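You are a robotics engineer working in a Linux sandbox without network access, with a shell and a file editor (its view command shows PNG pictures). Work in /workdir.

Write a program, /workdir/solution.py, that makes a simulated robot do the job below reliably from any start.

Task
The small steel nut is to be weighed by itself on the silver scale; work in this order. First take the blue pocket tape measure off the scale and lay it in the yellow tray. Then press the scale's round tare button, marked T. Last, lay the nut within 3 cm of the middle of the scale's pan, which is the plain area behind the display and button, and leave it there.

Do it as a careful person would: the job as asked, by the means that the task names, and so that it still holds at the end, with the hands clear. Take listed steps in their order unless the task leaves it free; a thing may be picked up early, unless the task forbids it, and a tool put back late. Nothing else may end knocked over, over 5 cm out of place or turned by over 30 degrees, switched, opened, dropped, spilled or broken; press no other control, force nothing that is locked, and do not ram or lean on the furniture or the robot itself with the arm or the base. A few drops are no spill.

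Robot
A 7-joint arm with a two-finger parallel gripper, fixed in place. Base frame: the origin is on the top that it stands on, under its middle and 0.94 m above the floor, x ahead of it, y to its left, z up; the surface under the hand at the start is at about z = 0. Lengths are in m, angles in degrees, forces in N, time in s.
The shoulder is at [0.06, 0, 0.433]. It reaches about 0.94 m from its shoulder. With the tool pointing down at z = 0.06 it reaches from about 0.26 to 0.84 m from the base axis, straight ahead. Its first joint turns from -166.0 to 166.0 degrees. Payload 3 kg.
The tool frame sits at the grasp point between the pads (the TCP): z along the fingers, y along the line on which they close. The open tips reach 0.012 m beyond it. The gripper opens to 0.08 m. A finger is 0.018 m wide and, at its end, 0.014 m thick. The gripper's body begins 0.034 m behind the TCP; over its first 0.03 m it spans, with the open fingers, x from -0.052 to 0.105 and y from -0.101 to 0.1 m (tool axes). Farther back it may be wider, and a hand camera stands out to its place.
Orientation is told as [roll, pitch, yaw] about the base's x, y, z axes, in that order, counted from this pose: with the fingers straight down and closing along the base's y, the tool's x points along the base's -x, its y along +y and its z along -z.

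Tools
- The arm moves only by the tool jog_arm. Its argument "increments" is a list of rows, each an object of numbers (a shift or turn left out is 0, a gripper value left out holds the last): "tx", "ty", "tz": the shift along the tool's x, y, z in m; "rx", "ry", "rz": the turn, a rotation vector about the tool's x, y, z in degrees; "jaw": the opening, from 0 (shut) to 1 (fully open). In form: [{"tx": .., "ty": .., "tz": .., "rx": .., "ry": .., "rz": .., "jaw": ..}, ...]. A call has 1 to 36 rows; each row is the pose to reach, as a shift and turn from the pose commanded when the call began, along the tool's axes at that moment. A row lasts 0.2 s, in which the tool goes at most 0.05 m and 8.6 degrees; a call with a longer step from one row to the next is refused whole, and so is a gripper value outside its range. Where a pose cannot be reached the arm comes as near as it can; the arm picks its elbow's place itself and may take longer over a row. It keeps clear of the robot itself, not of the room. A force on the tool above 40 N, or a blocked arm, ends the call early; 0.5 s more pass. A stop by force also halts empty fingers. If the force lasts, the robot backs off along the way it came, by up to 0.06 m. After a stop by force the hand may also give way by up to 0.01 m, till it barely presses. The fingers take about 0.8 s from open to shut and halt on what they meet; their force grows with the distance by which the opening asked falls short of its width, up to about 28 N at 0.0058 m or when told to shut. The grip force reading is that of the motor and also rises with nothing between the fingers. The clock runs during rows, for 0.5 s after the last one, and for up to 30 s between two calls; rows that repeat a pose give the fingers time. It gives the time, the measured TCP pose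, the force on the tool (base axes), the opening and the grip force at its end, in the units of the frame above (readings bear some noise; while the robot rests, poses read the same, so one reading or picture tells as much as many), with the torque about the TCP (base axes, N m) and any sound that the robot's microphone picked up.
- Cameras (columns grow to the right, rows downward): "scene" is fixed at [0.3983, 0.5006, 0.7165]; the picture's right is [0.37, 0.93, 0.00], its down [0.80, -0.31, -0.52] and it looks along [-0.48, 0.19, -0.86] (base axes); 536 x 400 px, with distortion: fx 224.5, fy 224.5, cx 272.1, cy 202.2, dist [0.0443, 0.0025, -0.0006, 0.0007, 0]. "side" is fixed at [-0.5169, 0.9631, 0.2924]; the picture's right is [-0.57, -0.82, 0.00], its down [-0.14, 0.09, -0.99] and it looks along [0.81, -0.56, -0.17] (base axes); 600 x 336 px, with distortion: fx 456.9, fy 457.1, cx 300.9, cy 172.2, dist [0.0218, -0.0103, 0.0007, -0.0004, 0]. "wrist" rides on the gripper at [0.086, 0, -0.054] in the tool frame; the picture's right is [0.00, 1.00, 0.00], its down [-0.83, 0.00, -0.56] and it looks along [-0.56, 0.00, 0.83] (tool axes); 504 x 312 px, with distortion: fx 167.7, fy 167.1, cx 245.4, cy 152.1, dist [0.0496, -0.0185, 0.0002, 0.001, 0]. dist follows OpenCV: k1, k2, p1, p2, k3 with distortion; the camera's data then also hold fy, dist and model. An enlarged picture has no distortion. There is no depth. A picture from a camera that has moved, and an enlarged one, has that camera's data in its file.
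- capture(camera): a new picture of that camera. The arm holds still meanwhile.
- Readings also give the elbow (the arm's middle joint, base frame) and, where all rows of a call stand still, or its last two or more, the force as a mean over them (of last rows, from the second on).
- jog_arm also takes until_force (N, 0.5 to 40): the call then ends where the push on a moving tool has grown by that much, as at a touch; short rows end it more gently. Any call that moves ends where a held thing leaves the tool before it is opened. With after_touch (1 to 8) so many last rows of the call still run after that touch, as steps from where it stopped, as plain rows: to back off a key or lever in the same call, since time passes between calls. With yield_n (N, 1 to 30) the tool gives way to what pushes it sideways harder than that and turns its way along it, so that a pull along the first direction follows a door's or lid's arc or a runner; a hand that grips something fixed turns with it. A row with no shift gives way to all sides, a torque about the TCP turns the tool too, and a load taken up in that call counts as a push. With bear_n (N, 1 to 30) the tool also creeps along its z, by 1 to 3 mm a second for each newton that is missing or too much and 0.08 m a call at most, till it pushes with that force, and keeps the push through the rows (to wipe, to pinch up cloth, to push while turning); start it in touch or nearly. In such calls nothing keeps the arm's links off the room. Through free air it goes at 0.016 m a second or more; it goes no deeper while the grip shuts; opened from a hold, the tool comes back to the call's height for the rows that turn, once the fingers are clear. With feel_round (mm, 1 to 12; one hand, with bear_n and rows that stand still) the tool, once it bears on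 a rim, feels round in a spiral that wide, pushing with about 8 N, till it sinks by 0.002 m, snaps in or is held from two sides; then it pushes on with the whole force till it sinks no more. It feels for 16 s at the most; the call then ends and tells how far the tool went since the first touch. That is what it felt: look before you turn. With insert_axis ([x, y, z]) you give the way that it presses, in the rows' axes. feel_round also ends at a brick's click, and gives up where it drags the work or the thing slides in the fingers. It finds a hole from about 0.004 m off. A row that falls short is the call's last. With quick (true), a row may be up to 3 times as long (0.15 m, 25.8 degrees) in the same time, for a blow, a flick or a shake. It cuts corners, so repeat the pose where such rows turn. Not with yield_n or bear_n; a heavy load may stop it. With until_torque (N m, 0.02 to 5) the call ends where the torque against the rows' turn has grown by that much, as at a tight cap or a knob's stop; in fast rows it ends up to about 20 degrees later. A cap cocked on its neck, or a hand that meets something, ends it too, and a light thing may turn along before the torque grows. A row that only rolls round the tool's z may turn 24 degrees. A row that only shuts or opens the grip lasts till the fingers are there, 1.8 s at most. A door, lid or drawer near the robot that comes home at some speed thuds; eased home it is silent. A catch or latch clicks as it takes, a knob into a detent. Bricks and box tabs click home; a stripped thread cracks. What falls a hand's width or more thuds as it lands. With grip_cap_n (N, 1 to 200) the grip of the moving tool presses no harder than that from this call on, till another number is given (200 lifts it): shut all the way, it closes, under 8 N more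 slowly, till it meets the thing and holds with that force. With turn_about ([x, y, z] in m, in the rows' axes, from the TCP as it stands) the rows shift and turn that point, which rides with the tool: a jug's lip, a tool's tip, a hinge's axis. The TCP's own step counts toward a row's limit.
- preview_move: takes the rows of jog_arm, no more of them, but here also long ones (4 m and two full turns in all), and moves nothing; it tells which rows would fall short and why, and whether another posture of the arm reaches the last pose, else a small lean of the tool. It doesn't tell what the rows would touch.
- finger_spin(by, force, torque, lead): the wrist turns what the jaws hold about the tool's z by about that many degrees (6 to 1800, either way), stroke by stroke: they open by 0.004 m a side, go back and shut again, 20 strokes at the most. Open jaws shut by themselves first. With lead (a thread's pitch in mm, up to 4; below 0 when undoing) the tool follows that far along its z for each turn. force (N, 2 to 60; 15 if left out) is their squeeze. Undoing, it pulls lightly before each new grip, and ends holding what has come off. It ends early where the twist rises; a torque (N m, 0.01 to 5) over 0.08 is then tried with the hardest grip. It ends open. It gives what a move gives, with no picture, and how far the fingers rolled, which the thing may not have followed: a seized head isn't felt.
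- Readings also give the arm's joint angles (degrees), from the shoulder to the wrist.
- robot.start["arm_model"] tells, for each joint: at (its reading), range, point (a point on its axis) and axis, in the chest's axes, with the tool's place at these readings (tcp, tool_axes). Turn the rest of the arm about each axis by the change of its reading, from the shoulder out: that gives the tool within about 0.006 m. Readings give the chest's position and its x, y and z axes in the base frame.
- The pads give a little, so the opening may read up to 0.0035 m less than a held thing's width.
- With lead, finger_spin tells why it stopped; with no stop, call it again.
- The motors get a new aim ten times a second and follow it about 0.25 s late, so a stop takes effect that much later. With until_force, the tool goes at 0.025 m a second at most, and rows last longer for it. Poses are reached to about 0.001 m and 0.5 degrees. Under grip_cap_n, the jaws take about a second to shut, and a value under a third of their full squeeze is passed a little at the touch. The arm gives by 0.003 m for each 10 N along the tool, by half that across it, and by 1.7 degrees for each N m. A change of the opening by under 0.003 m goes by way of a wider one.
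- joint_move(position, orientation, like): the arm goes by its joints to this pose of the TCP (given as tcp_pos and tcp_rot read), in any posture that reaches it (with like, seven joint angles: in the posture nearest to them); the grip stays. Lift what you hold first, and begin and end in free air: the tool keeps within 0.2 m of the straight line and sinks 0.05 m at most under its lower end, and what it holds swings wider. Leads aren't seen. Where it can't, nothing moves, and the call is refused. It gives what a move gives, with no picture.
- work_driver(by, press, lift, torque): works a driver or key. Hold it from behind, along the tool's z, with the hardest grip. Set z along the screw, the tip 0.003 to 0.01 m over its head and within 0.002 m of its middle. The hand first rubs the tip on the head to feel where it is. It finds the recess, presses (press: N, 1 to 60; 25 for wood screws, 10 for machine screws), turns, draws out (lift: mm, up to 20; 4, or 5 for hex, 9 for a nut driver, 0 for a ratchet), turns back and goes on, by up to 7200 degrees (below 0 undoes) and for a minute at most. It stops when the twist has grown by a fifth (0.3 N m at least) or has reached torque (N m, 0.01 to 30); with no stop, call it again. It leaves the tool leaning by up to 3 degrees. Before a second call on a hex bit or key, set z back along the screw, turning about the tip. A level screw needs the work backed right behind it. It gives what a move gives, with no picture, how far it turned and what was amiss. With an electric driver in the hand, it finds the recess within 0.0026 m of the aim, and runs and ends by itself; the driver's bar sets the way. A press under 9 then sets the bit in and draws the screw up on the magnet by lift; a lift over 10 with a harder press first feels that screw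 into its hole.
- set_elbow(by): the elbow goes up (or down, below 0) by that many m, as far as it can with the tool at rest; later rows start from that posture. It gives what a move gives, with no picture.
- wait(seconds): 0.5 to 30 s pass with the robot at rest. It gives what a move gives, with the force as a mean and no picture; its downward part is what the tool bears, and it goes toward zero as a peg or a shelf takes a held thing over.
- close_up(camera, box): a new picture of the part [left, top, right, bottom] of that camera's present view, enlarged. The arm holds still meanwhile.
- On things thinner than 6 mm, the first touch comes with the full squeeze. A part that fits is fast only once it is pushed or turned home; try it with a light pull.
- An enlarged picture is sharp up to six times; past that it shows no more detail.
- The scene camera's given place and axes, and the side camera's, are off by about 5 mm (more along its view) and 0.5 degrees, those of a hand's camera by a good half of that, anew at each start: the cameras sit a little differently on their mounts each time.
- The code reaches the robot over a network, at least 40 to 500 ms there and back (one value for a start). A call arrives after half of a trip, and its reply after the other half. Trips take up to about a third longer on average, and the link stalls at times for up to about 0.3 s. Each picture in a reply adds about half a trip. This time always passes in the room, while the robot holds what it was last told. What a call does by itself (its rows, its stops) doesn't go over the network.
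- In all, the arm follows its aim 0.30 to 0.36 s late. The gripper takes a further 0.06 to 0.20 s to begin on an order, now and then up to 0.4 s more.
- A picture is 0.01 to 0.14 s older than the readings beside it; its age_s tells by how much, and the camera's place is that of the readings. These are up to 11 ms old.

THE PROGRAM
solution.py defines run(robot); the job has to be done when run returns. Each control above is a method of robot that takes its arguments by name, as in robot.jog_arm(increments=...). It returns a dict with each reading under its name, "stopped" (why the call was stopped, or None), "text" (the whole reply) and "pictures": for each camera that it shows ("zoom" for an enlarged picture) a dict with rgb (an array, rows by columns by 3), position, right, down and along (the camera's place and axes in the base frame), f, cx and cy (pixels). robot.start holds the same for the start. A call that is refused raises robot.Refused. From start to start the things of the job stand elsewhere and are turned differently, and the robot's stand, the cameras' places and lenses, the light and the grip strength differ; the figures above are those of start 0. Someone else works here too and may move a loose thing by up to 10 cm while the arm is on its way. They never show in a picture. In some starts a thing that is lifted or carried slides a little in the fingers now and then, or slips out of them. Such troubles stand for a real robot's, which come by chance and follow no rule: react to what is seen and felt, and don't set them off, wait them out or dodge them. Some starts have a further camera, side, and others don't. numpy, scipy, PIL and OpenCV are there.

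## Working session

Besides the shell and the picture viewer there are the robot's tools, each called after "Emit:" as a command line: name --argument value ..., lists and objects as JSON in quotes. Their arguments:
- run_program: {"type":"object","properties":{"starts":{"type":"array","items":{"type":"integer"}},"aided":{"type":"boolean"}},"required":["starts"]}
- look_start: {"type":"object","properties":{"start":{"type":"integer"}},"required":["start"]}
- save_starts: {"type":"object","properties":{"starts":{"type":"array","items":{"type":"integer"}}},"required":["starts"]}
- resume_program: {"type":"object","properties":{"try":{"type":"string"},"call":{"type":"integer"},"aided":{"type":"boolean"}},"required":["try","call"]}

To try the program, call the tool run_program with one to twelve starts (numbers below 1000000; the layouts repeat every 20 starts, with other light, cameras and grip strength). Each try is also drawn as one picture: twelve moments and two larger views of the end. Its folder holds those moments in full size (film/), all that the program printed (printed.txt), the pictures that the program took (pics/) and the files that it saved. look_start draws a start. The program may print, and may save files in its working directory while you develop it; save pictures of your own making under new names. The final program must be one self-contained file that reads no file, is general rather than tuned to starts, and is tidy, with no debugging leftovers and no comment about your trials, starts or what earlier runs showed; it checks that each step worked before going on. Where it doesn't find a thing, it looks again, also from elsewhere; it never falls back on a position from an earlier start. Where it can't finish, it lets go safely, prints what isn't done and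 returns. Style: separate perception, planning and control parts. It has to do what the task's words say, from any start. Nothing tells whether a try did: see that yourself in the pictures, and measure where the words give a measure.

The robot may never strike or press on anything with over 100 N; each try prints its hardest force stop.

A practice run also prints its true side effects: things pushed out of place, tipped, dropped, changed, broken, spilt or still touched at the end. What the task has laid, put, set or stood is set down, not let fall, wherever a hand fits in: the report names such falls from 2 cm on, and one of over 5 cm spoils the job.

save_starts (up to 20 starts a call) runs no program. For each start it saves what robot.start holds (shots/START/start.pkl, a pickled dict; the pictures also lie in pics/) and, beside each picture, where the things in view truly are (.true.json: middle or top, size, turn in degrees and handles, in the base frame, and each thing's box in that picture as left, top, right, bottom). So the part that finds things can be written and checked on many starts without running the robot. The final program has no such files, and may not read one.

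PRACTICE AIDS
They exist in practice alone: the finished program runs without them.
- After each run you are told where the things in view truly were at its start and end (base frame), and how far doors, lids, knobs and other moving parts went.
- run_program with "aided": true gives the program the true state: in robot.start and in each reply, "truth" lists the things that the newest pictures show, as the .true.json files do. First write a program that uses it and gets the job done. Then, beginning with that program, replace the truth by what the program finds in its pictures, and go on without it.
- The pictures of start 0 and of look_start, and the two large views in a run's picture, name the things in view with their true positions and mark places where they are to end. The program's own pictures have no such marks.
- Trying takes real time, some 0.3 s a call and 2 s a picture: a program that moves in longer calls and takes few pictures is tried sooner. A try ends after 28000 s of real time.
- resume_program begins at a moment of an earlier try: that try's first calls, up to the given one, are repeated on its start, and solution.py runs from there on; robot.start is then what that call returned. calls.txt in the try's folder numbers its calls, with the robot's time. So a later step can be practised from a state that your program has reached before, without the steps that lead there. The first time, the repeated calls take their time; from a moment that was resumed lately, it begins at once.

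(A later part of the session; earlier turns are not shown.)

```bash
cd /workdir && cat dev/src/b_perc.py | head -520
```

```text
# ------------------------------------------------------------------ perception

DIRECTIONS = ring(48)[:, :2]
TAPE_CASE = rounded_box(TAPE_SIZE, TAPE_ROUNDING)
TAPE_AND_MIRROR_IMAGE = np.vstack([TAPE_CASE, TAPE_CASE - UP * TAPE_SIZE[2]])  # as on the shiny pan
TAPE_UPPER_HALF = np.maximum(TAPE_CASE, [-1, 0, -1])  # of one that stands on edge, y up
TAPE_LABEL = ring(48, LABEL_RADIUS, TAPE_SIZE[2] / 2)
LABEL_WEIGHT = 3  # its edge is sharp, while shade blurs that of the case
TRAY_SHELL = np.vstack([rounded_rectangle([TRAY_SIDE] * 2, 0.012, TRAY_RIM),
                        rounded_rectangle([TRAY_INSIDE] * 2, 0.012, 0.002)])
DISPLAY_CORNERS = rounded_rectangle(DISPLAY_SIZE, 0.001, 0.0)


class View:
    """One picture and the camera that took it."""

    def __init__(self, picture, correction=0.0):
        self.rgb = np.asarray(picture["rgb"], np.float32)
        self.size = np.array(self.rgb.shape[1::-1])
        self.origin = np.array(picture["position"], float) + correction
        self.axes = np.array([picture["right"], picture["down"], picture["along"]], float)
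        self.focal = np.array([picture["f"], picture.get("fy") or picture["f"]], float)
        self.centre = np.array([picture["cx"], picture["cy"]], float)
        dist = picture.get("dist")
        self.dist = np.zeros(5) if dist is None else np.array(dist, float)

    def depth(self, points):
        return (np.asarray(points) - self.origin) @ self.axes[2]

    def pixels_for(self, length, point):
        """How many pixels a length spans at a point."""
        return length * self.focal[1] / max(self.depth(point), 0.01)

    def project(self, points):
        """Points in space -> points on the ideal image plane."""
        local = (np.asarray(points) - self.origin) @ self.axes.T
        return local[..., :2] / np.maximum(local[..., 2:], 1e-6)

    def to_pixels(self, points):
        x, y = np.moveaxis(np.clip(self.project(points), -9, 9), -1, 0)
        k1, k2, p1, p2, k3 = self.dist
        r2 = np.minimum(x * x + y * y, 4.0)
        gain = 1 + k1 * r2 + k2 * r2 ** 2 + k3 * r2 ** 3
        bent = np.stack([x * gain + 2 * p1 * x * y + p2 * (r2 + 2 * x * x),
                         y * gain + 2 * p2 * x * y + p1 * (r2 + 2 * y * y)], -1)
        return bent * self.focal + self.centre

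    def from_pixels(self, pixels):
        """Pixels -> points on the ideal image plane."""
        bent = ((np.asarray(pixels, float) - self.centre) / self.focal).reshape(-1, 1, 2)
        return cv2.undistortPointsIter(bent, np.eye(3), self.dist, None, None, (3, 30, 1e-9)).reshape(-1, 2)

    def on_plane(self, ideal, z):
        """Where the ray through an ideal image point meets a height; far off if it never does."""
        ray = np.r_[ideal, 1.0] @ self.axes
        return self.origin + ray * (z - self.origin[2]) / min(ray[2], -1e-6)

    def shows(self, points):
        pixels = self.to_pixels(points)
        return (self.depth(points) > 0) & np.all((pixels >= 1) & (pixels <= self.size - 2), -1)

    def sample(self, layer, points):
        """A layer's values where a two-dimensional array of points appears."""
        pixels = self.to_pixels(points).astype(np.float32)
        return cv2.remap(layer, pixels[..., 0], pixels[..., 1], cv2.INTER_LINEAR, borderMode=cv2.BORDER_REPLICATE)

    @cached_property
    def light(self):
        return np.log(cv2.GaussianBlur(self.rgb.mean(-1), (0, 0), 0.6) + 15)

    @cached_property
    def chroma(self):
        """log(R/G) and log(B/G), with the picture's colour cast taken out."""
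        logs = np.log(cv2.GaussianBlur(self.rgb, (0, 0), 0.7) + 10)
        chroma = logs[..., [0, 2]] - logs[..., [1]]
        grey = (np.abs(chroma).max(-1) < 0.25) & (self.rgb.min(-1) > 50) & (self.rgb.max(-1) < 250)
        cast = np.median(chroma[grey], 0) if grey.mean() > 0.05 else 0.0
        return np.moveaxis(chroma - cast, -1, 0)

    @cached_property
    def tape_blue(self):
        red, blue = self.chroma
        return (red < -0.28) & (blue > 0.14) & (blue < np.minimum(-1.1 * red, 0.64))

    @cached_property
    def tray_yellow(self):
        red, blue = self.chroma
        return (blue < -0.5) & (red > 0.03) & (red < -0.42 * blue)

    @cached_property
    def display_green(self):
        red, blue = (cv2.GaussianBlur(layer, (0, 0), 1.0) for layer in self.chroma)
        return (red + blue < -0.085) & (red > -0.25) & (blue > -0.25) & (np.maximum(red, blue) < -0.015)


class Outline:
    """The convex outline of a patch of pixels."""

    def __init__(self, view, pixels):
        self.view = view
        self.hull = cv2.convexHull(pixels.astype(np.int32))[:, 0]
        ideal = view.from_pixels(self.hull)
        extents = ideal @ DIRECTIONS.T
        self.extent = extents.max(0)
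        self.middle = 2 * self.extent @ DIRECTIONS / len(DIRECTIONS)
        on_border = np.any((self.hull < 2) | (self.hull > view.size - 3), 1)
        self.cut = on_border[extents.argmax(0)]

    def filled(self):
        return cv2.fillConvexPoly(np.zeros(self.view.size[::-1], np.uint8), self.hull, 1) > 0

    def misfit(self, least, most=None):
        """By how many mm the outline stands out beyond that of a model's points, in each direction.

        Given a second, larger model, anything between the two fits.
        """
        low, high = ((self.view.project(points) @ DIRECTIONS.T).max(0)
                     for points in (least, least if most is None else most))
        misfit = (self.extent - np.clip(self.extent, low, high)) * self.view.depth(least.mean(0)) * 1000
        return np.where(self.cut, np.maximum(misfit, 0), misfit)


def patches(mask, bridge=0, least=12):
    """The pixels of each connected patch of a mask, largest first; gaps up to bridge are crossed."""
    joined = cv2.dilate(mask.astype(np.uint8), np.ones((bridge + 1, bridge + 1), np.uint8))
    count, labels = cv2.connectedComponents(joined)
    areas = np.bincount(labels[mask], minlength=count)
    return [np.argwhere(mask & (labels == label))[:, ::-1]
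            for label in np.argsort(-areas)[:25] if areas[label] >= least]


def opened(mask, width):
    kernel = cv2.getStructuringElement(cv2.MORPH_ELLIPSE, (int(width) | 1,) * 2)
    return cv2.morphologyEx(mask.astype(np.uint8), cv2.MORPH_OPEN, kernel) > 0


def round_part(mask):
    """The pixels of the widest part of a mask, without its narrower offshoots."""
    def distance_inside(area):
        return cv2.distanceTransform(area.astype(np.uint8), cv2.DIST_L2, cv2.DIST_MASK_PRECISE)

    width = distance_inside(mask)
    radius = 0.75 * width.max()
    _, cores = cv2.connectedComponents((width >= radius).astype(np.uint8))
    off_core = cores != cores.flat[width.argmax()]
    return np.argwhere(mask & (distance_inside(off_core) <= radius))[:, ::-1]


def within_reach(point):
    return REACH[0] < apart(point, SHOULDER) < REACH[1]


def fit_pose(parts, guesses, freedoms=3):
    """Fit outlines to their models, from the best of several guesses; returns the pose and the misfit in mm.

    The freedoms are, in this order: x, y, yaw, z and two leans. An outline that is too small,
    as that of a partly hidden thing is, counts for less than one that is too large.
    """
    def pose_of(values, guess):
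        x, y, yaw, z, *lean = np.r_[values - 1.0, np.zeros(6 - freedoms)]
        axes = Rotation.from_rotvec([*lean, 0], degrees=True).as_matrix() @ turn("z", yaw) @ guess.axes
        return Pose(guess.position + np.array([x, y, z]) / 1000, axes)

    def misfits(pose):
        return np.concatenate([outline.misfit(*map(pose.to_base, models)) for outline, *models in parts])

    def costs(values, guess):
        misfit = misfits(pose_of(values, guess))
        return np.where(misfit > 0, misfit, -np.log1p(np.abs(misfit)))

    fits = [(least_squares(costs, np.ones(freedoms), args=(guess,), loss="soft_l1", max_nfev=50), guess)
            for guess in guesses]
    best, guess = min(fits, key=lambda fit: fit[0].cost)
    pose = pose_of(best.x, guess)
    return pose, float(np.abs(misfits(pose)).mean())


def turned(place, *yaws):
    return [Pose.level(place, yaw) for yaw in yaws]


def grid(pose, half, step):
    """A two-dimensional array of points in a pose's plane; rows go along y, columns along x."""
    xs, ys = (np.arange(-round(extent / step), round(extent / step) + 1) * step for extent in half)
    return pose.to_base(np.stack([*np.meshgrid(xs, ys), np.zeros((len(ys), len(xs)))], -1))


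def dark_discs(view, pose, half, step, inner, outer):
    """Middles of discs that are darker at radius inner than at outer all round: (point, contrast), best first."""
    points = grid(pose, half, step)
    light = view.sample(view.light, points)

    def moved(offset):
        shift = np.float32([[1, 0, -offset[0] / step], [0, 1, -offset[1] / step]])
        return cv2.warpAffine(light, shift, light.shape[::-1], borderMode=cv2.BORDER_REPLICATE)

    steps = np.sort([moved(outer * way) - moved(inner * way) for way in ring(12)], 0)
    contrast = np.where(view.shows(points), steps[1:6].mean(0), 0)
    window = np.ones((2 * round(outer / step) + 1,) * 2, np.uint8)
    peaks = np.argwhere((contrast == cv2.dilate(contrast, window)) & (contrast > 0.03))
    return sorted(((points[row, col], float(contrast[row, col])) for row, col in peaks), key=lambda peak: -peak[1])


def settled(view, pose, size, floors):
    """A box's pose moved along the line of sight of its top face till it rests on the highest floor there."""
    top = pose.to_base(UP * size / 2)
    foot = pose.to_base(-np.sign(pose.axes[2].round(3)) * size / 2)

    def shift_onto(height):
        return view.on_plane(view.project(top), height + top[2] - foot[2]) - top

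    under = [floor.top for floor in floors if floor.beside(foot + shift_onto(floor.top)) < -0.003]
    return pose.shifted(shift_onto(max(under, default=0.0)))


def rough_tapes(view):
    """Places that may be the tape measure's, best first: light blue and of its size."""
    found = []
    for pixels in patches(view.tape_blue, bridge=3):
        outline = Outline(view, pixels)
        place = view.on_plane(outline.middle, SCALE_TOP + TAPE_SIZE[2] / 2)
        if within_reach(place) and outline.cut.mean() < 0.4:
            pose, misfit = fit_pose([(outline, TAPE_CASE)], turned(place, 0, 45))
            if misfit < 12:
                found.append((misfit, pose.position))
    return [place for _, place in sorted(found, key=lambda entry: entry[0])]


def case_outlines(view, near):
    """Outlines that may be the tape measure's; its label may cut corners off, so ever wider gaps are bridged."""
    blue = opened(view.tape_blue, view.pixels_for(0.001, near))
    return [Outline(view, pixels) for bridge in (0.003, 0.015, 0.035)
            for pixels in patches(blue, round(view.pixels_for(bridge, near)), least=200)[:2]]


def fit_with_label(view, case, near):
    """The pose that fits the case's outline and the round label within it, and the misfit in mm."""
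    pixels = round_part(case.filled() & ~view.tape_blue)
    if len(pixels) < view.pixels_for(LABEL_RADIUS, near) ** 2 / 2:
        return None, np.inf
    label = Outline(view, pixels)
    top = view.on_plane(label.middle, near[2] + TAPE_SIZE[2] / 2)
    parts = [(case, TAPE_CASE, TAPE_AND_MIRROR_IMAGE)] + LABEL_WEIGHT * [(label, TAPE_LABEL)]
    return fit_pose(parts, turned(top - UP * TAPE_SIZE[2] / 2, 0, 45), freedoms=6)


def labelled_tape(view, near):
    """The pose of a tape measure that shows its label, as far off as its size tells; or None."""
    pose, misfit = None, np.inf
    for case in case_outlines(view, near):
        if misfit > 0.7:
            pose, misfit = min((pose, misfit), fit_with_label(view, case, near), key=lambda fit: fit[1])
    return along_lettering(view, pose) if misfit < 1.5 else None


def measure_tape(view, near, floors):
    """The pose of the tape measure's case, x along its plain sides; None if it is not there."""
    if pose := labelled_tape(view, near):
        resting = settled(view, Pose.level(pose.position, pose.yaw) if pose.tilt < 7 else pose, TAPE_SIZE, floors)
        aloft = pose.position[2] - resting.position[2]
        if abs(aloft) < TRAY_RIM + 0.008:
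            return resting if aloft < 0.008 else pose
    cases = case_outlines(view, near)
    return overturned_tape(view, cases[0], floors) if cases else None


def overturned_tape(view, case, floors):
    """The pose of a tape measure that lies on its label or stands on edge, from its outline alone; or None.

    Light from the tray takes the blue out of the lower part of one that stands.
    """
    def fit(axes, yaws, seen):
        place = view.on_plane(case.middle, TAPE_SIZE[2])
        guesses = [settled(view, Pose(place, turn("z", yaw) @ axes), TAPE_SIZE, floors) for yaw in yaws]
        return fit_pose([(case, seen, TAPE_CASE)], guesses)

    fits = fit(np.eye(3), (0, 45), TAPE_CASE), fit(turn("x", 90), (0, 45, 90, 135), TAPE_UPPER_HALF)
    pose, misfit = min(fits, key=lambda entry: entry[1])
    return pose if misfit < 1.0 and case.cut.mean() < 0.3 else None


def along_lettering(view, tape):
    """The tape's pose turned by a quarter if need be, so that x runs along the lettering on its label."""
    light = view.sample(view.light, grid(tape.shifted(tape.axes[:, 2] * TAPE_SIZE[2] / 2), (0.016, 0.016), 0.0005))
    ink = np.argwhere(light < np.median(light) - 0.2)
    if len(ink) > 20 and ink[:, 0].std() > ink[:, 1].std():
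        return Pose(tape.position, tape.axes @ turn("z", 90))
    return tape


def measure_sag(view, expected):
    """How much lower than expected the held tape measure looks, by the near half of its outline; None if unseen."""
    for pixels in patches(opened(view.tape_blue, 7), bridge=3, least=1500)[:1]:
        case = Outline(view, pixels)
        case.cut |= DIRECTIONS[:, 1] > 0.01
        pose, misfit = fit_pose([(case, TAPE_CASE)], [expected], freedoms=4)
        if misfit < 1.5:
            return expected.position[2] - pose.position[2]
    return None


def measure_tray(view, expected=None):
    """The pose of the tray's foot; None unless two of its corners are seen, or one where it is expected."""
    for pixels in patches(opened(view.tray_yellow, 3), bridge=5, least=80)[:5]:
        outline = Outline(view, pixels)
        rim = np.float32([view.on_plane(ideal, TRAY_RIM)[:2] for ideal in view.from_pixels(outline.hull)])
        middle, size, yaw = cv2.minAreaRect(rim)
        if not within_reach(middle) or cv2.contourArea(rim) < 0.3 * TRAY_SIDE ** 2:
            continue
        box, slack = Pose.level([*middle, 0], yaw), (TRAY_SIDE - np.array(size)) / 2
        guesses = [Pose.level(box.to_base([*(slack * corner), 0]), yaw) for corner in product((-1, 1), repeat=2)]
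        pose, _ = fit_pose([(outline, TRAY_SHELL)], guesses + turned(box.position, yaw + 30, yaw + 60))
        misfit = outline.misfit(pose.to_base(TRAY_SHELL))
        needed = 0.2 if expected and apart(pose.position, expected.position) < 0.025 else 0.4
        if misfit.max() < 10 and np.mean((np.abs(misfit) < 4) & ~outline.cut) > needed:
            return pose
    return None


def measure_scale(view):
    """The scale's pose, from its pale green display and the dark button beside it; None if they are not seen.

    Glare may bleach one end of the display, so it is the button that fixes the place along it.
    """
    found = []
    for pixels in patches(opened(view.display_green, 3), bridge=3, least=40)[:8]:
        outline = Outline(view, pixels)
        place = view.on_plane(outline.middle, SCALE_TOP)
        if not within_reach(place):
            continue
        display, misfit = fit_pose([(outline, DISPLAY_CORNERS)], turned(place, 0, 60, 120))
        if misfit > 11:
            continue
        for yaw in (display.yaw, display.yaw + 180):
            expected = Pose.level(Pose.level(place, yaw).to_base(BUTTON_MIDDLE), yaw)
            discs = dark_discs(view, expected, (0.032, 0.02), 0.0004, 0.8 * BUTTON_RADIUS, 1.25 * BUTTON_RADIUS)
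            for button, contrast in discs[:1]:
                axes = turn("z", heading(button - display.position) - heading(BUTTON_MIDDLE))
                scale = Pose(button - axes @ BUTTON_MIDDLE, axes)
                if contrast > 0.15 and outline.misfit(scale.to_base(DISPLAY_CORNERS)).max() < 5:
                    found.append((contrast, scale))
    return max(found, key=lambda entry: entry[0])[1] if found else None


def display_glyphs(view, scale):
    """How many signs the display shows: two for "0 g", three or more for the weight of a thing here."""
    light = view.sample(view.light, grid(scale, DISPLAY_SIZE / 2 - 0.0025, 0.00025))
    paper, darkest = np.percentile(light, [70, 1])
    return len(patches(light < (paper + darkest) / 2, least=100))


def nut_likeness(view, hole):
    """How much brighter a colourless ring of the nut's size is than both its bore and the shade round it."""
    points = hole + np.array([0.0015, 0.003, 0.0063, 0.0105])[:, None, None] * ring(24)
    tint = np.abs(np.median([view.sample(layer, points) for layer in view.chroma], -1)).max(0)
    if tint[2] > 0.13 or tint.max() > 0.25 or not view.shows(points).all():
        return 0.0
    *bore, face, shade = view.sample(view.light, points)
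    return min(np.percentile(face, 15) - np.percentile(bore, 75), 2.5 * np.median(face - shade))


def rough_nuts(view, around):
    """Places that may be the nut's, best first."""
    discs = dark_discs(view, Pose.level(at_height(around, NUT_HEIGHT), 0), (0.4, 0.4), 0.001, 0.002, 0.0063)
    scored = [(nut_likeness(view, hole), hole) for hole, _ in discs[:200] if within_reach(hole)]
    return [hole - UP * NUT_HEIGHT / 2 for likeness, hole in sorted(scored, key=lambda entry: -entry[0])
            if likeness > 0.17]


def hexagon_turn(view, top):
    """The yaw of a corner of the hexagon round a point, from the directions of its edges."""
    points = grid(Pose.level(top, 0), (NUT_FLATS, NUT_FLATS), 0.0002)
    down, right = np.gradient(cv2.GaussianBlur(view.sample(view.light, points), (0, 0), 1.0))
    slope, offset = right + 1j * down, (points - top)[..., :2] @ [1, 1j]
    facing_out = np.abs(np.cos(np.angle(slope) - np.angle(offset))) > 0.7
    weight = np.abs(slope) ** 2 * facing_out * (np.abs(offset) > 0.47 * NUT_FLATS) * (np.abs(offset) < 0.75 * NUT_FLATS)
    return np.angle((weight * np.exp(6j * np.angle(slope))).sum(), deg=True) / 6 + 30


def measure_nut(view, near, floors):
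    """The pose of the nut's middle, x toward a corner, if it lies near that point; else None."""
    top = Pose.level(near + UP * NUT_HEIGHT / 2, 0)
    for hole, _ in dark_discs(view, top, (0.03, 0.03), 0.0002, 0.42 * NUT_BORE, 0.6 * NUT_BORE)[:3]:
        if nut_likeness(view, hole) > 0.28:
            return settled(view, Pose.level(at_height(hole, near[2]), hexagon_turn(view, hole)), NUT_SIZE, floors)
    return None


def edge_directions(light):
    """At edges the cosine and sine of twice their direction, whichever side is brighter; near zero elsewhere."""
    down, right = np.gradient(cv2.GaussianBlur(light, (0, 0), 1.0))
    slope = right + 1j * down
    doubled = slope ** 2 / (np.abs(slope) ** 2 + 0.01 ** 2)
    return np.dstack([doubled.real, doubled.imag]).astype(np.float32)


def polygon_match(edges, corners, half):
    """How well edges run along a polygon, for each shift of it; its corners are within half of the origin."""
    model = np.zeros((2 * half + 1, 2 * half + 1, 2), np.float32)
    for a, b in zip(corners, np.roll(corners, 1, 0)):
        doubled = 2 * np.radians(heading(b - a) + 90)
        cv2.line(model, *(tuple(map(round, end + half)) for end in (a, b)), (np.cos(doubled), np.sin(doubled)))
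    return cv2.matchTemplate(edges, model, cv2.TM_CCORR) / (model ** 2).sum()


def nut_facets(sight):
    """The corners of the face, the bore and the flats that show along a line of sight, in the nut's frame."""
    near = -np.copysign(NUT_HEIGHT / 2, sight[2])
    front, back = ring(6, NUT_CORNERS / 2, near), ring(6, NUT_CORNERS / 2, -near)
    flats = [np.array([front[k - 1], front[k], back[k], back[k - 1]]) for k in range(6)]
    return [front, ring(12, NUT_BORE / 2, near), *(flat for flat in flats if flat.mean(0) @ sight < 0)]


def measure_standing_nut(view, near, floors, scale):
    """The pose of a nut that stands on edge near a point, y up, if all its facets show; else None.

    The tare button looks much like one, and is left out.
    """
    step, half = 0.0004, 28
    sight = (near - view.origin) / np.linalg.norm(near - view.origin)
    screen = Pose(near, Rotation.align_vectors([sight], [UP])[0].as_matrix())
    points, button = grid(screen, (0.04, 0.04), step), scale.to_base(BUTTON_MIDDLE)
    edges = edge_directions(view.sample(view.light, points))
    edges[np.linalg.norm(view.project(points) - view.project(button), axis=-1) * view.depth(button) < BUTTON_RADIUS] = 0
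    fits = []
    for yaw in range(0, 180, 6):
        nut = Pose(near, turn("z", yaw) @ turn("x", 90))
        weakest = np.min([polygon_match(edges, screen.to_local(nut.to_base(facet))[:, :2] / step, half)
                          for facet in nut_facets(sight @ nut.axes)], 0)
        _, match, _, (col, row) = cv2.minMaxLoc(weakest)
        fits.append((match, Pose(points[row + half, col + half], nut.axes)))
    match, nut = max(fits, key=lambda fit: fit[0])
    return settled(view, nut, NUT_SIZE, floors) if match > 0.36 else None


def mount_error(hands, views, tapes, floor):
    """The shift of the hand camera, in the tool frame, with which looks from several sides show the tape measure
    at one place and lying on its floor; also the largest disagreement that is left. The hands point straight down."""
    labels = [tape.to_base(UP * TAPE_SIZE / 2) for tape in tapes]
    height = np.mean(labels, 0)[2]
    lhs = np.vstack([np.c_[-pose.axes[:2, :2], np.eye(2)] for pose in hands])
    rhs = np.concatenate([view.on_plane(view.project(label), height)[:2] for view, label in zip(views, labels)])
    solution = np.linalg.lstsq(lhs, rhs, rcond=None)[0]
    return at_height(solution, height - floor - TAPE_SIZE[2]), float(np.abs(lhs @ solution - rhs).max())


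def stands(nut):
    return nut.tilt > 45


def is_propped(tape):
    return 10 < tape.tilt < 80


def lies_in(tape, tray):
    """Whether the tape measure is wholly within the tray's walls and down on its floor, not propped up."""
    case = tray.to_local(tape.to_base(TAPE_CASE))
    inside = np.abs(case[:, :2]).max() < TRAY_INSIDE / 2 + 0.005 and case[:, 2].min() < TRAY_FLOOR + 0.008
    return inside and not is_propped(tape)
```

```bash
cd /workdir && cat dev/src/c_plan.py dev/src/d_ctrl.py
```

```text
# -------------------------------------------------------------------- planning

WRIST_MIDDLE, WRIST_PLAY = 45.0, 150.0  # the hand's yaw, counted from its azimuth, stays within middle ± play
EASY_REACH = 0.77  # up to here the hand can point straight down
LEANS = (0, 8, 16, 24)  # leaning the fingers outward reaches farther
LEAN_OVER_TRAY = 8
TIPPING = 34  # a standing nut that is tipped this far comes to lie flat
TRAVEL_HEIGHT, LOOKOUT_HEIGHT = 0.125, 0.36
TAPE_RELEASE_GAP, NUT_GAP = 0.076, 0.034


def hand(position, yaw, lean=0.0):
    """A pose with the fingers down; they and the hand camera look along the yaw, and lean that way."""
    return Pose(np.array(position, float), turn("z", yaw) @ turn("y", -lean) @ TOOL_DOWN)


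def wrist_turn(pose):
    """How far from the middle of its range the wrist is turned in this pose."""
    return wrap(pose.yaw + 180 - azimuth(pose.position) - WRIST_MIDDLE)


def hand_yaw(pose):
    """The hand's yaw, counted so that going from one yaw to another stays within the wrist's range."""
    return azimuth(pose.position) + WRIST_MIDDLE + wrist_turn(pose)


def hand_lean(pose):
    return -np.degrees(np.arcsin(pose.axes[2, 0]))


def outward(point):
    return turn("z", azimuth(point))[:, 0]


def at_radius(point, low, high):
    """The point moved toward or away from the shoulder, if need be, to a distance within these bounds."""
    radius = apart(point, SHOULDER)
    return point + outward(point) * (np.clip(radius, low, high) - radius)


def straight_path(start, end, step, turn_step=8.0):
    """Hand poses from after start up to end, at most step and turn_step apart."""
    yaws = np.array([hand_yaw(start), hand_yaw(end)])
    leans = np.array([Rotation.from_matrix(turn("z", -yaw) @ pose.axes @ TOOL_DOWN).as_rotvec(degrees=True)
                      for yaw, pose in zip(yaws, (start, end))])
    swing = np.hypot(yaws[1] - yaws[0], np.linalg.norm(leans[1] - leans[0]))
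    count = int(np.ceil(max(np.linalg.norm(end.position - start.position) / step, swing / turn_step, 1)))
    path = []
    for share in np.arange(1, count + 1) / count:
        mix = np.array([1 - share, share])
        lean = Rotation.from_rotvec(mix @ leans, degrees=True).as_matrix()
        path.append(Pose(mix @ [start.position, end.position], turn("z", mix @ yaws) @ lean @ TOOL_DOWN))
    return path


def path_through(start, waypoints, step, turn_step=8.0):
    legs = zip([start, *waypoints], waypoints)
    return [pose for a, b in legs for pose in straight_path(a, b, step, turn_step)]


def route(start, end, height=TRAVEL_HEIGHT):
    """Waypoints for the empty hand: up, across and down; straight there if it is a small correction."""
    if apart(start.position, end.position) < 0.03 and abs(hand_yaw(start) - hand_yaw(end)) < 10:
        return [end]
    height = max(height, start.position[2], end.position[2])
    raised = start.at_height(height)
    straightened = [hand(raised.position, hand_yaw(start), -LEANS[1])] if hand_lean(start) < -LEANS[-1] - 1 else []
    return [raised, *straightened, end.at_height(height), end]


def lookout(place, swing=0.0, gaze=0.0):
    """A high pose near the robot from which the hand camera overlooks a place."""
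    stand = at_radius(at_height(place, LOOKOUT_HEIGHT) - 0.2 * outward(place), 0.36, 0.5)
    stand[:2] = SHOULDER + turn("z", swing)[:2, :2] @ (stand[:2] - SHOULDER)
    return hand(stand, azimuth(stand) + gaze)


def scale_block(scale):
    return Block(Pose(scale.to_base(SCALE_MIDDLE), scale.axes), SCALE_SIZE / 2, SCALE_TOP)


def button_block(scale):
    """The space round the tare button, which the fingers keep out of unless they are to press it."""
    return Block(Pose(scale.to_base(BUTTON_MIDDLE), scale.axes), np.full(2, BUTTON_RADIUS), SCALE_TOP + 0.006)


def tray_floor(tray):
    return Block(tray, np.full(2, TRAY_INSIDE / 2), TRAY_FLOOR)


def tray_walls(tray):
    sides = [Pose.level(tray.position, tray.yaw + quarter) for quarter in (0, 90, 180, 270)]
    half = np.array([(TRAY_SIDE - TRAY_INSIDE) / 4, TRAY_SIDE / 2])
    return [Block(side.shifted(side.axes[:, 0] * (TRAY_SIDE + TRAY_INSIDE) / 4), half, TRAY_RIM) for side in sides]


def tape_block(tape):
    return Block(Pose.level(tape.position, tape.yaw), TAPE_WITH_HOOK / 2, tape.to_base(TAPE_CASE)[:, 2].max())


def finger_points(gap):
    """Points on both fingers, which thicken toward the hand, in the tool frame."""
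    points = []
    for z, x, side, share in product((FINGER_TIP, 0.0, -0.015, -0.03), (-0.5, 0, 0.5), (-1, 1), (0, 0.33, 0.67, 1)):
        thickness = FINGER_THICKNESS + 0.3 * (FINGER_TIP - z)
        points.append([x * FINGER_WIDTH, side * (gap / 2 + share * thickness), z])
    return np.array(points)


PALM_POINTS = np.array([*product(np.linspace(-0.052, 0.04, 5), np.linspace(-0.1, 0.1, 11), [-0.034]),
                        *product(np.linspace(0.05, 0.105, 5), np.linspace(-0.03, 0.03, 5), [-0.034])])


def hand_clearance(pose, gap, blocks, floor):
    """The hand's distance from blocks and from the floor it works on, which only the fingers may near."""
    palm, fingers = pose.to_base(PALM_POINTS), pose.to_base(finger_points(gap))
    return min([palm[:, 2].min() - floor]
               + [block.clearance(np.vstack([palm, fingers])) for block in blocks if block.top > floor + 0.005])


def on_tip(point, yaw, lean):
    """The hand's pose with the lowest part of its fingertips at a point."""
    pose = hand(point, yaw, lean)
    return pose.shifted(-pose.axes @ [np.sign(lean) * FINGER_WIDTH / 4, 0, FINGER_TIP])


def leans_for(point, yaw):
    """The leans worth trying: none nearby, and outward ones far from the shoulder."""
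    if apart(point, SHOULDER) < EASY_REACH - 0.02:
        return [0]
    return [lean * np.sign(np.cos(np.radians(yaw - azimuth(point)))) for lean in LEANS]


def ranked(options):
    """The poses of (pose, clearance, cost) options that the wrist allows, roomy and cheap ones first."""
    scored = [(cost + 1000 * max(0.0, 0.006 - room), pose) for pose, room, cost in options
              if room > -0.001 and abs(wrist_turn(pose)) < WRIST_PLAY]
    return [pose for _, pose in sorted(scored, key=lambda entry: entry[0])]


def untried_first(poses, tried):
    """The poses, with those last that are like ones tried in vain."""
    def alike(a, b):
        return apart(a.position, b.position) < 0.015 and abs(wrap(a.yaw - b.yaw, 180)) < 20

    return sorted(poses, key=lambda pose: sum(alike(pose, other) for other in tried))


def tape_grasps(tape, floor, blocks):
    """Hand poses that take the tape measure: by its two plain sides if possible, by its faces if it stands."""
    if tape.tilt < 55:
        facing, quarters, rises = tape.yaw, (0, 90, 180, 270), (0.003, 0.01)
    else:
        facing, quarters, rises = heading(tape.axes[:, 2]) + 90, (0, 180), (0.024,)
    options = []
    for quarter, shift, rise in product(quarters, (0, -0.008, 0.008), rises):
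        yaw = facing + quarter
        point = tape.position + turn("z", yaw) @ [shift, 0, rise]
        for lean in leans_for(point, yaw):
            pose = hand(point, yaw, lean)
            cost = (3 * (quarter % 180 > 0) + abs(wrap(yaw - azimuth(point))) / 180
                    + 50 * abs(shift) + 100 * rise + abs(lean) / 8)
            options.append((pose, hand_clearance(pose, JAW_SPAN, blocks, floor), cost))
    return ranked(options)


def push_off_prop(tape, blocks):
    """Where the shut fingers begin and end the push that slides the tape measure off what props it up."""
    downhill = turn("z", heading(tape.axes[:, 2] * tape.axes[2, 2]))[:, 0]
    ends = [tape.position - far * downhill for far in (0.07, 0.012)]
    height = highest_between(*ends, blocks) + 0.007
    return [on_tip(at_height(end, height), azimuth(end), 0) for end in ends]


def nut_grasps(nut, floor, blocks):
    """Hand poses that take the nut, the fingertips on what it lies on: by two flats, or else along a wall.

    One that stands is taken by two corners if there is room, or else by its faces.
    """
    facing, period, spacing = (nut.yaw + 90, 180, 90) if stands(nut) else (nut.yaw, 60, 60)
    yaws = [facing + part for part in range(0, 360, spacing)]
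    yaws += [block.pose.yaw + quarter for block in blocks if 0 < block.beside(nut.position) < 0.03
             for quarter in range(0, 360, 90)]
    options = []
    for yaw, shift in product(yaws, (0, -0.003, 0.003, -0.006, 0.006)):
        point = at_height(nut.position, floor) + turn("z", yaw) @ [shift, 0, 0]
        for lean in leans_for(point, yaw):
            pose = on_tip(point, yaw, lean)
            cost = (abs(wrap(yaw - facing, period)) / 10 + abs(wrap(yaw - azimuth(point))) / 90
                    + 400 * abs(shift) + abs(lean) / 8)
            options.append((pose, hand_clearance(pose, NUT_GAP, blocks, floor), cost))
    return ranked(options)


def button_touches(scale):
    """Hand poses in which the shut fingertips just touch the tare button."""
    button, yaw = scale.to_base(BUTTON_MIDDLE), azimuth(scale.position)
    return [on_tip(button, yaw, lean) for lean in leans_for(button, yaw)]


@dataclass
class Hold:
    """A thing in the fingers: the hand's pose and the thing's at one moment, and its lowest point then."""
    name: str
    hand: Pose
    thing: Pose
    bottom: float

    def placing(self, foot, swing):
        """The hand's pose, turned by swing, that sets the thing's bottom down with its middle over foot."""
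        spin = turn("z", swing)
        offset = self.hand.position - at_height(self.thing.position, self.bottom)
        return Pose(foot + spin @ offset, spin @ self.hand.axes)

    def carried(self, pose):
        """The thing's pose when the hand is at this one."""
        axes = pose.axes @ self.hand.axes.T @ self.thing.axes
        return Pose(pose.to_base(self.hand.to_local(self.thing.position)), axes)

    def height_for(self, bottom):
        """The hand's height when the thing's lowest point is at this one."""
        return self.hand.position[2] + bottom - self.bottom

    def sagged(self, depth):
        return replace(self, thing=self.thing.shifted(-depth * UP), bottom=self.bottom - depth)


def righted(hold):
    """A hold on the tape measure with the hand tipped back, if need be, to a lean that clears the tray's rim."""
    lean = np.clip(hand_lean(hold.hand), -LEAN_OVER_TRAY, LEAN_OVER_TRAY)
    pose = hand(hold.hand.position, hand_yaw(hold.hand), lean)
    tape = hold.carried(pose)
    return Hold(hold.name, pose, tape, tape.to_base(TAPE_CASE)[:, 2].min())


def tipped(hold):
    """A hold on a standing nut with the hand leaned back, its camera up, so far that the nut is laid down."""
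    pose = hand(hold.hand.position, hand_yaw(hold.hand), hand_lean(hold.hand) - TIPPING)
    return Hold(hold.name, pose, hold.carried(pose), pose.to_base(finger_points(NUT_CORNERS))[:, 2].min())


def tape_placings(hold, tray, present):
    """Hand poses that set the held tape measure on the tray's floor, clear of the walls."""
    walls = tray_walls(tray)
    outline = rounded_rectangle(TAPE_WITH_HOOK, 0.005, 0.0)
    away = heading(outward(tray.position))
    shifts = [np.zeros(3)] + [turn("z", away + side)[:, 0] * far for far in (0.014, 0.026) for side in (0, -40, 40)]
    options = []
    for shift, swing in product(shifts, range(-180, 180, 20)):
        pose = hold.placing(at_height(tray.position, TRAY_FLOOR) + shift, present.yaw - hold.hand.yaw + swing)
        case = hold.carried(pose).to_base(outline)
        room = min(hand_clearance(pose, TAPE_RELEASE_GAP, walls, TRAY_FLOOR), *(wall.clearance(case) for wall in walls))
        if room > 0.004:
            options.append((pose, room, abs(hand_yaw(pose) - hand_yaw(present)) / 100 + 60 * np.linalg.norm(shift)))
    return ranked(options)


def drawn_clear(hold, blocks):
    """The hand's pose with the held nut drawn out from under the edge of any block beside it."""
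    def merit(shift):
        rooms = [block.beside(hold.thing.position + shift) for block in blocks if block.top > hold.bottom + 0.005]
        return min([NUT_CORNERS, *rooms]) - 0.1 * np.linalg.norm(shift)

    return hold.hand.shifted(max([np.zeros(3), *ring(16, 0.006), *ring(16, 0.012)], key=merit) + 0.001 * UP)


def nut_placings(hold, scale):
    """Hand poses that set the held nut on the middle of the pan, or a little short of it if that is far off.

    One that stands is tipped if possible; the hand leans sideways for that, so that its wrist stays bent.
    """
    middle, lean = scale.to_base(PAN_MIDDLE), hand_lean(hold.hand)
    swing = azimuth(middle) - hand_yaw(hold.hand)
    feet = [middle - outward(middle) * short for short in (0, 0.006, 0.012)]
    plain = [hold.placing(foot, swing + side) for foot in feet for side in ((180, 0) if lean < -3 else (0,))]
    if stands(hold.thing) and lean > -10:
        return [tipped(hold).placing(foot, swing + 120) for foot in feet] + plain
    return plain


def carry_route(start, end, height):
    """Waypoints at one height to above the end; any turning is over by half way, and before any leaning."""
    halfway = hand(at_height((start.position + end.position) / 2, height), hand_yaw(end),
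                   min(hand_lean(start), hand_lean(end), key=abs))
    turning = [halfway] if abs(hand_yaw(start) - hand_yaw(end)) > 30 else []
    return [start.at_height(height), *turning, end.at_height(height)]


def short_of_tray(path, tray):
    """The poses of a path at which the held tape measure is still clear of the tray's walls."""
    return [pose for pose in path if tray_floor(tray).beside(pose.position) > TAPE_SIZE[0]]


def highest_between(start, end, blocks):
    """The top of the highest block that the fingers pass on a straight way."""
    way = np.linspace(start, end, 30)
    return max([block.top for block in blocks if block.beside(way).min() < 0.04], default=0.0)


# --------------------------------------------------------------------- control

# Joint angles that lead the forearm out from behind the robot's mast, ending with the hand ahead.
ROUND_THE_MAST = [[48, -50, 65, 116, 39, 78, 78], [89, -54, 45, 119, 33, 108, 75], [102, -54, 29, 104, 33, 120, 38],
                  [108, -58, 7, 95, 29, 123, 6], [94, -56, -5, 97, 17, 107, -16], [78, -32, -3, 110, 9, 82, -16],
                  [60, -5, 0, 125, 0, 60, 10]]


class Mishap(Exception):
    """An attempt went wrong; another one may work."""


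class GiveUp(Exception):
    """The job cannot be finished."""


class Arm:
    """Moves the hand through poses given in the base frame, and keeps its latest readings."""

    def __init__(self, robot):
        self.robot = robot
        self.note(robot.start)

    def note(self, reply):
        axes = Rotation.from_euler("xyz", reply["tcp_rot"], degrees=True).as_matrix() @ TOOL_DOWN
        self.pose = Pose(np.array(reply["tcp_pos"], float), axes)
        self.gap = reply["finger_gap"]
        self.joints = reply["joint angles"]
        self.stopped = reply["stopped"]

    def rows(self, path):
        rows, spin = [], np.zeros(3)
        for pose in path:
            short = Rotation.from_matrix(self.pose.axes.T @ pose.axes).as_rotvec(degrees=True)
            long = short * (1 - 360 / max(np.linalg.norm(short), 1e-6))
            spin = min(short, long, key=lambda way: np.linalg.norm(way - spin))
            values = map(float, np.r_[self.pose.to_local(pose.position), spin])
            rows.append(dict(zip(("tx", "ty", "tz", "rx", "ry", "rz"), values)))
        return rows

    def can_pass(self, waypoints):
        """Whether the arm reaches all along this way, and a little beyond its end."""
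        end = waypoints[-1]
        beyond = end.shifted(0.004 * (outward(end.position) - UP))
        rows = self.rows(path_through(self.pose, [*waypoints, beyond], step=0.2, turn_step=45))
        return "fall short" not in self.robot.preview_move(increments=rows)["text"]

    def is_at(self, pose):
        off = Rotation.from_matrix(self.pose.axes.T @ pose.axes).magnitude()
        return np.linalg.norm(self.pose.position - pose.position) < 0.01 and np.degrees(off) < 3

    def follow(self, path, **guard):
        """Go along a path; returns False if the robot stopped on the way."""
        most = 34 if abs(hand_yaw(path[-1]) - hand_yaw(self.pose)) < 160 else 20
        for first in range(0, len(path), most):
            rows = self.rows(path[first:first + most])
            if first and not self.is_at(path[first - 1]):
                self.stopped = "cut short"
                return False
            self.note(self.robot.jog_arm(increments=rows + rows[-1:] * 2, **guard))
            if self.stopped:
                return False
        return True

    def move(self, waypoints, step=0.04, tolerance=0.012):
        """Go through free air, and make sure of having arrived."""
        if not self.follow(path_through(self.pose, waypoints, step)):
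            raise Mishap(f"a move was {self.stopped}")
        if np.linalg.norm(self.pose.position - waypoints[-1].position) > tolerance:
            raise Mishap("the arm did not get where it was sent")

    def rise(self, height):
        if self.pose.position[2] < height - 0.002:
            self.follow(straight_path(self.pose, self.pose.at_height(height), 0.02))

    def lower(self, target, beyond, force):
        """Go down to a pose and up to beyond past it, slowly near it; returns whether something was touched."""
        near = target.shifted(0.006 * UP)
        path = straight_path(self.pose, near, 0.0025) + straight_path(near, target.shifted(-beyond * UP), 0.001)
        return not self.follow(path, until_force=force)

    def ease_off(self):
        """Rise from a touch by very little, till the reading shows that the hand has come free."""
        touched_at = self.pose.position[2]
        for _ in range(3):
            if self.pose.position[2] < touched_at + 0.0005:
                self.move([self.pose.shifted(0.001 * UP)])

    def press(self, force):
        """Bear down with a force for two seconds; returns whether a click was heard."""
        reply = self.robot.jog_arm(increments=[{"tz": 0.0}] * 10, bear_n=force)
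        self.note(reply)
        return "click" in str(reply.get("heard"))

    def set_gap(self, gap):
        self.note(self.robot.jog_arm(increments=[{"jaw": min(1.0, gap / JAW_SPAN)}]))

    def pose_at(self, joints):
        """The hand's pose at these joint angles."""
        model = self.robot.start["arm_model"]
        moved = Pose(np.zeros(3), np.eye(3))
        for point, axis, at, angle in zip(model["point"], model["axis"], model["at"], joints):
            spin = Rotation.from_rotvec(np.array(axis) * (angle - at), degrees=True).as_matrix()
            moved = Pose(moved.to_base(point - spin @ point), moved.axes @ spin)
        return Pose(moved.to_base(model["tcp"]) + self.robot.start["chest position"],
                    moved.axes @ np.transpose(model["tool_axes"]))

    def swing(self, pose, joints):
        """Go by the joints to a pose, in the posture nearest to these angles; returns whether that was possible."""
        angles = Rotation.from_matrix(pose.axes @ TOOL_DOWN).as_euler("xyz", degrees=True)
        try:
            self.note(self.robot.joint_move(position=pose.position.tolist(), orientation=angles.tolist(),
                                            like=[float(angle) for angle in joints]))
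        except self.robot.Refused:
            return False
        return not self.stopped

    def unfold(self, pose):
        """Go to a high pose with the elbow up and the wrist near its middle, from whatever posture."""
        facing = azimuth(pose.position)
        upright = [facing, 0, 0, 120, 0, 60, facing - hand_yaw(pose)]
        self.rise(pose.position[2])
        if self.swing(pose, upright):
            return
        leaning_back = self.joints[1] < -25
        for joints in ROUND_THE_MAST if leaning_back else ROUND_THE_MAST[-1:]:
            self.swing(self.pose_at(joints), joints)
        if not self.swing(pose, upright):
            raise GiveUp("the arm finds no way into a working posture")


class Cameras:
    """Takes pictures; those of the hand camera are corrected by the error of its mount."""

    def __init__(self, robot, arm):
        self.robot, self.arm = robot, arm
        self.first_pose = arm.pose
        self.mount_error = np.zeros(3)

    def view_of(self, camera, reply):
        correction = self.arm.pose.axes @ self.mount_error if camera == "wrist" else 0.0
        return View(next(iter(reply["pictures"].values())), correction)

    def look(self, camera):
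        return self.view_of(camera, self.robot.capture(camera=camera))

    def look_closely(self, camera, point, span):
        """An enlarged picture that shows at least span round a point."""
        whole = View(self.robot.start["pictures"][camera])
        if camera == "wrist":
            point = self.first_pose.to_base(self.arm.pose.to_local(point))
        share = max(whole.pixels_for(span, point) / whole.size[1], 1 / 6)
        if share > 0.9:
            return self.look(camera)
        half = whole.size * share / 2
        middle = np.clip(whole.to_pixels(point), half, whole.size - half)
        box = [int(round(edge)) for edge in np.r_[middle - half, middle + half]]
        return self.view_of(camera, self.robot.close_up(camera=camera, box=box))
```

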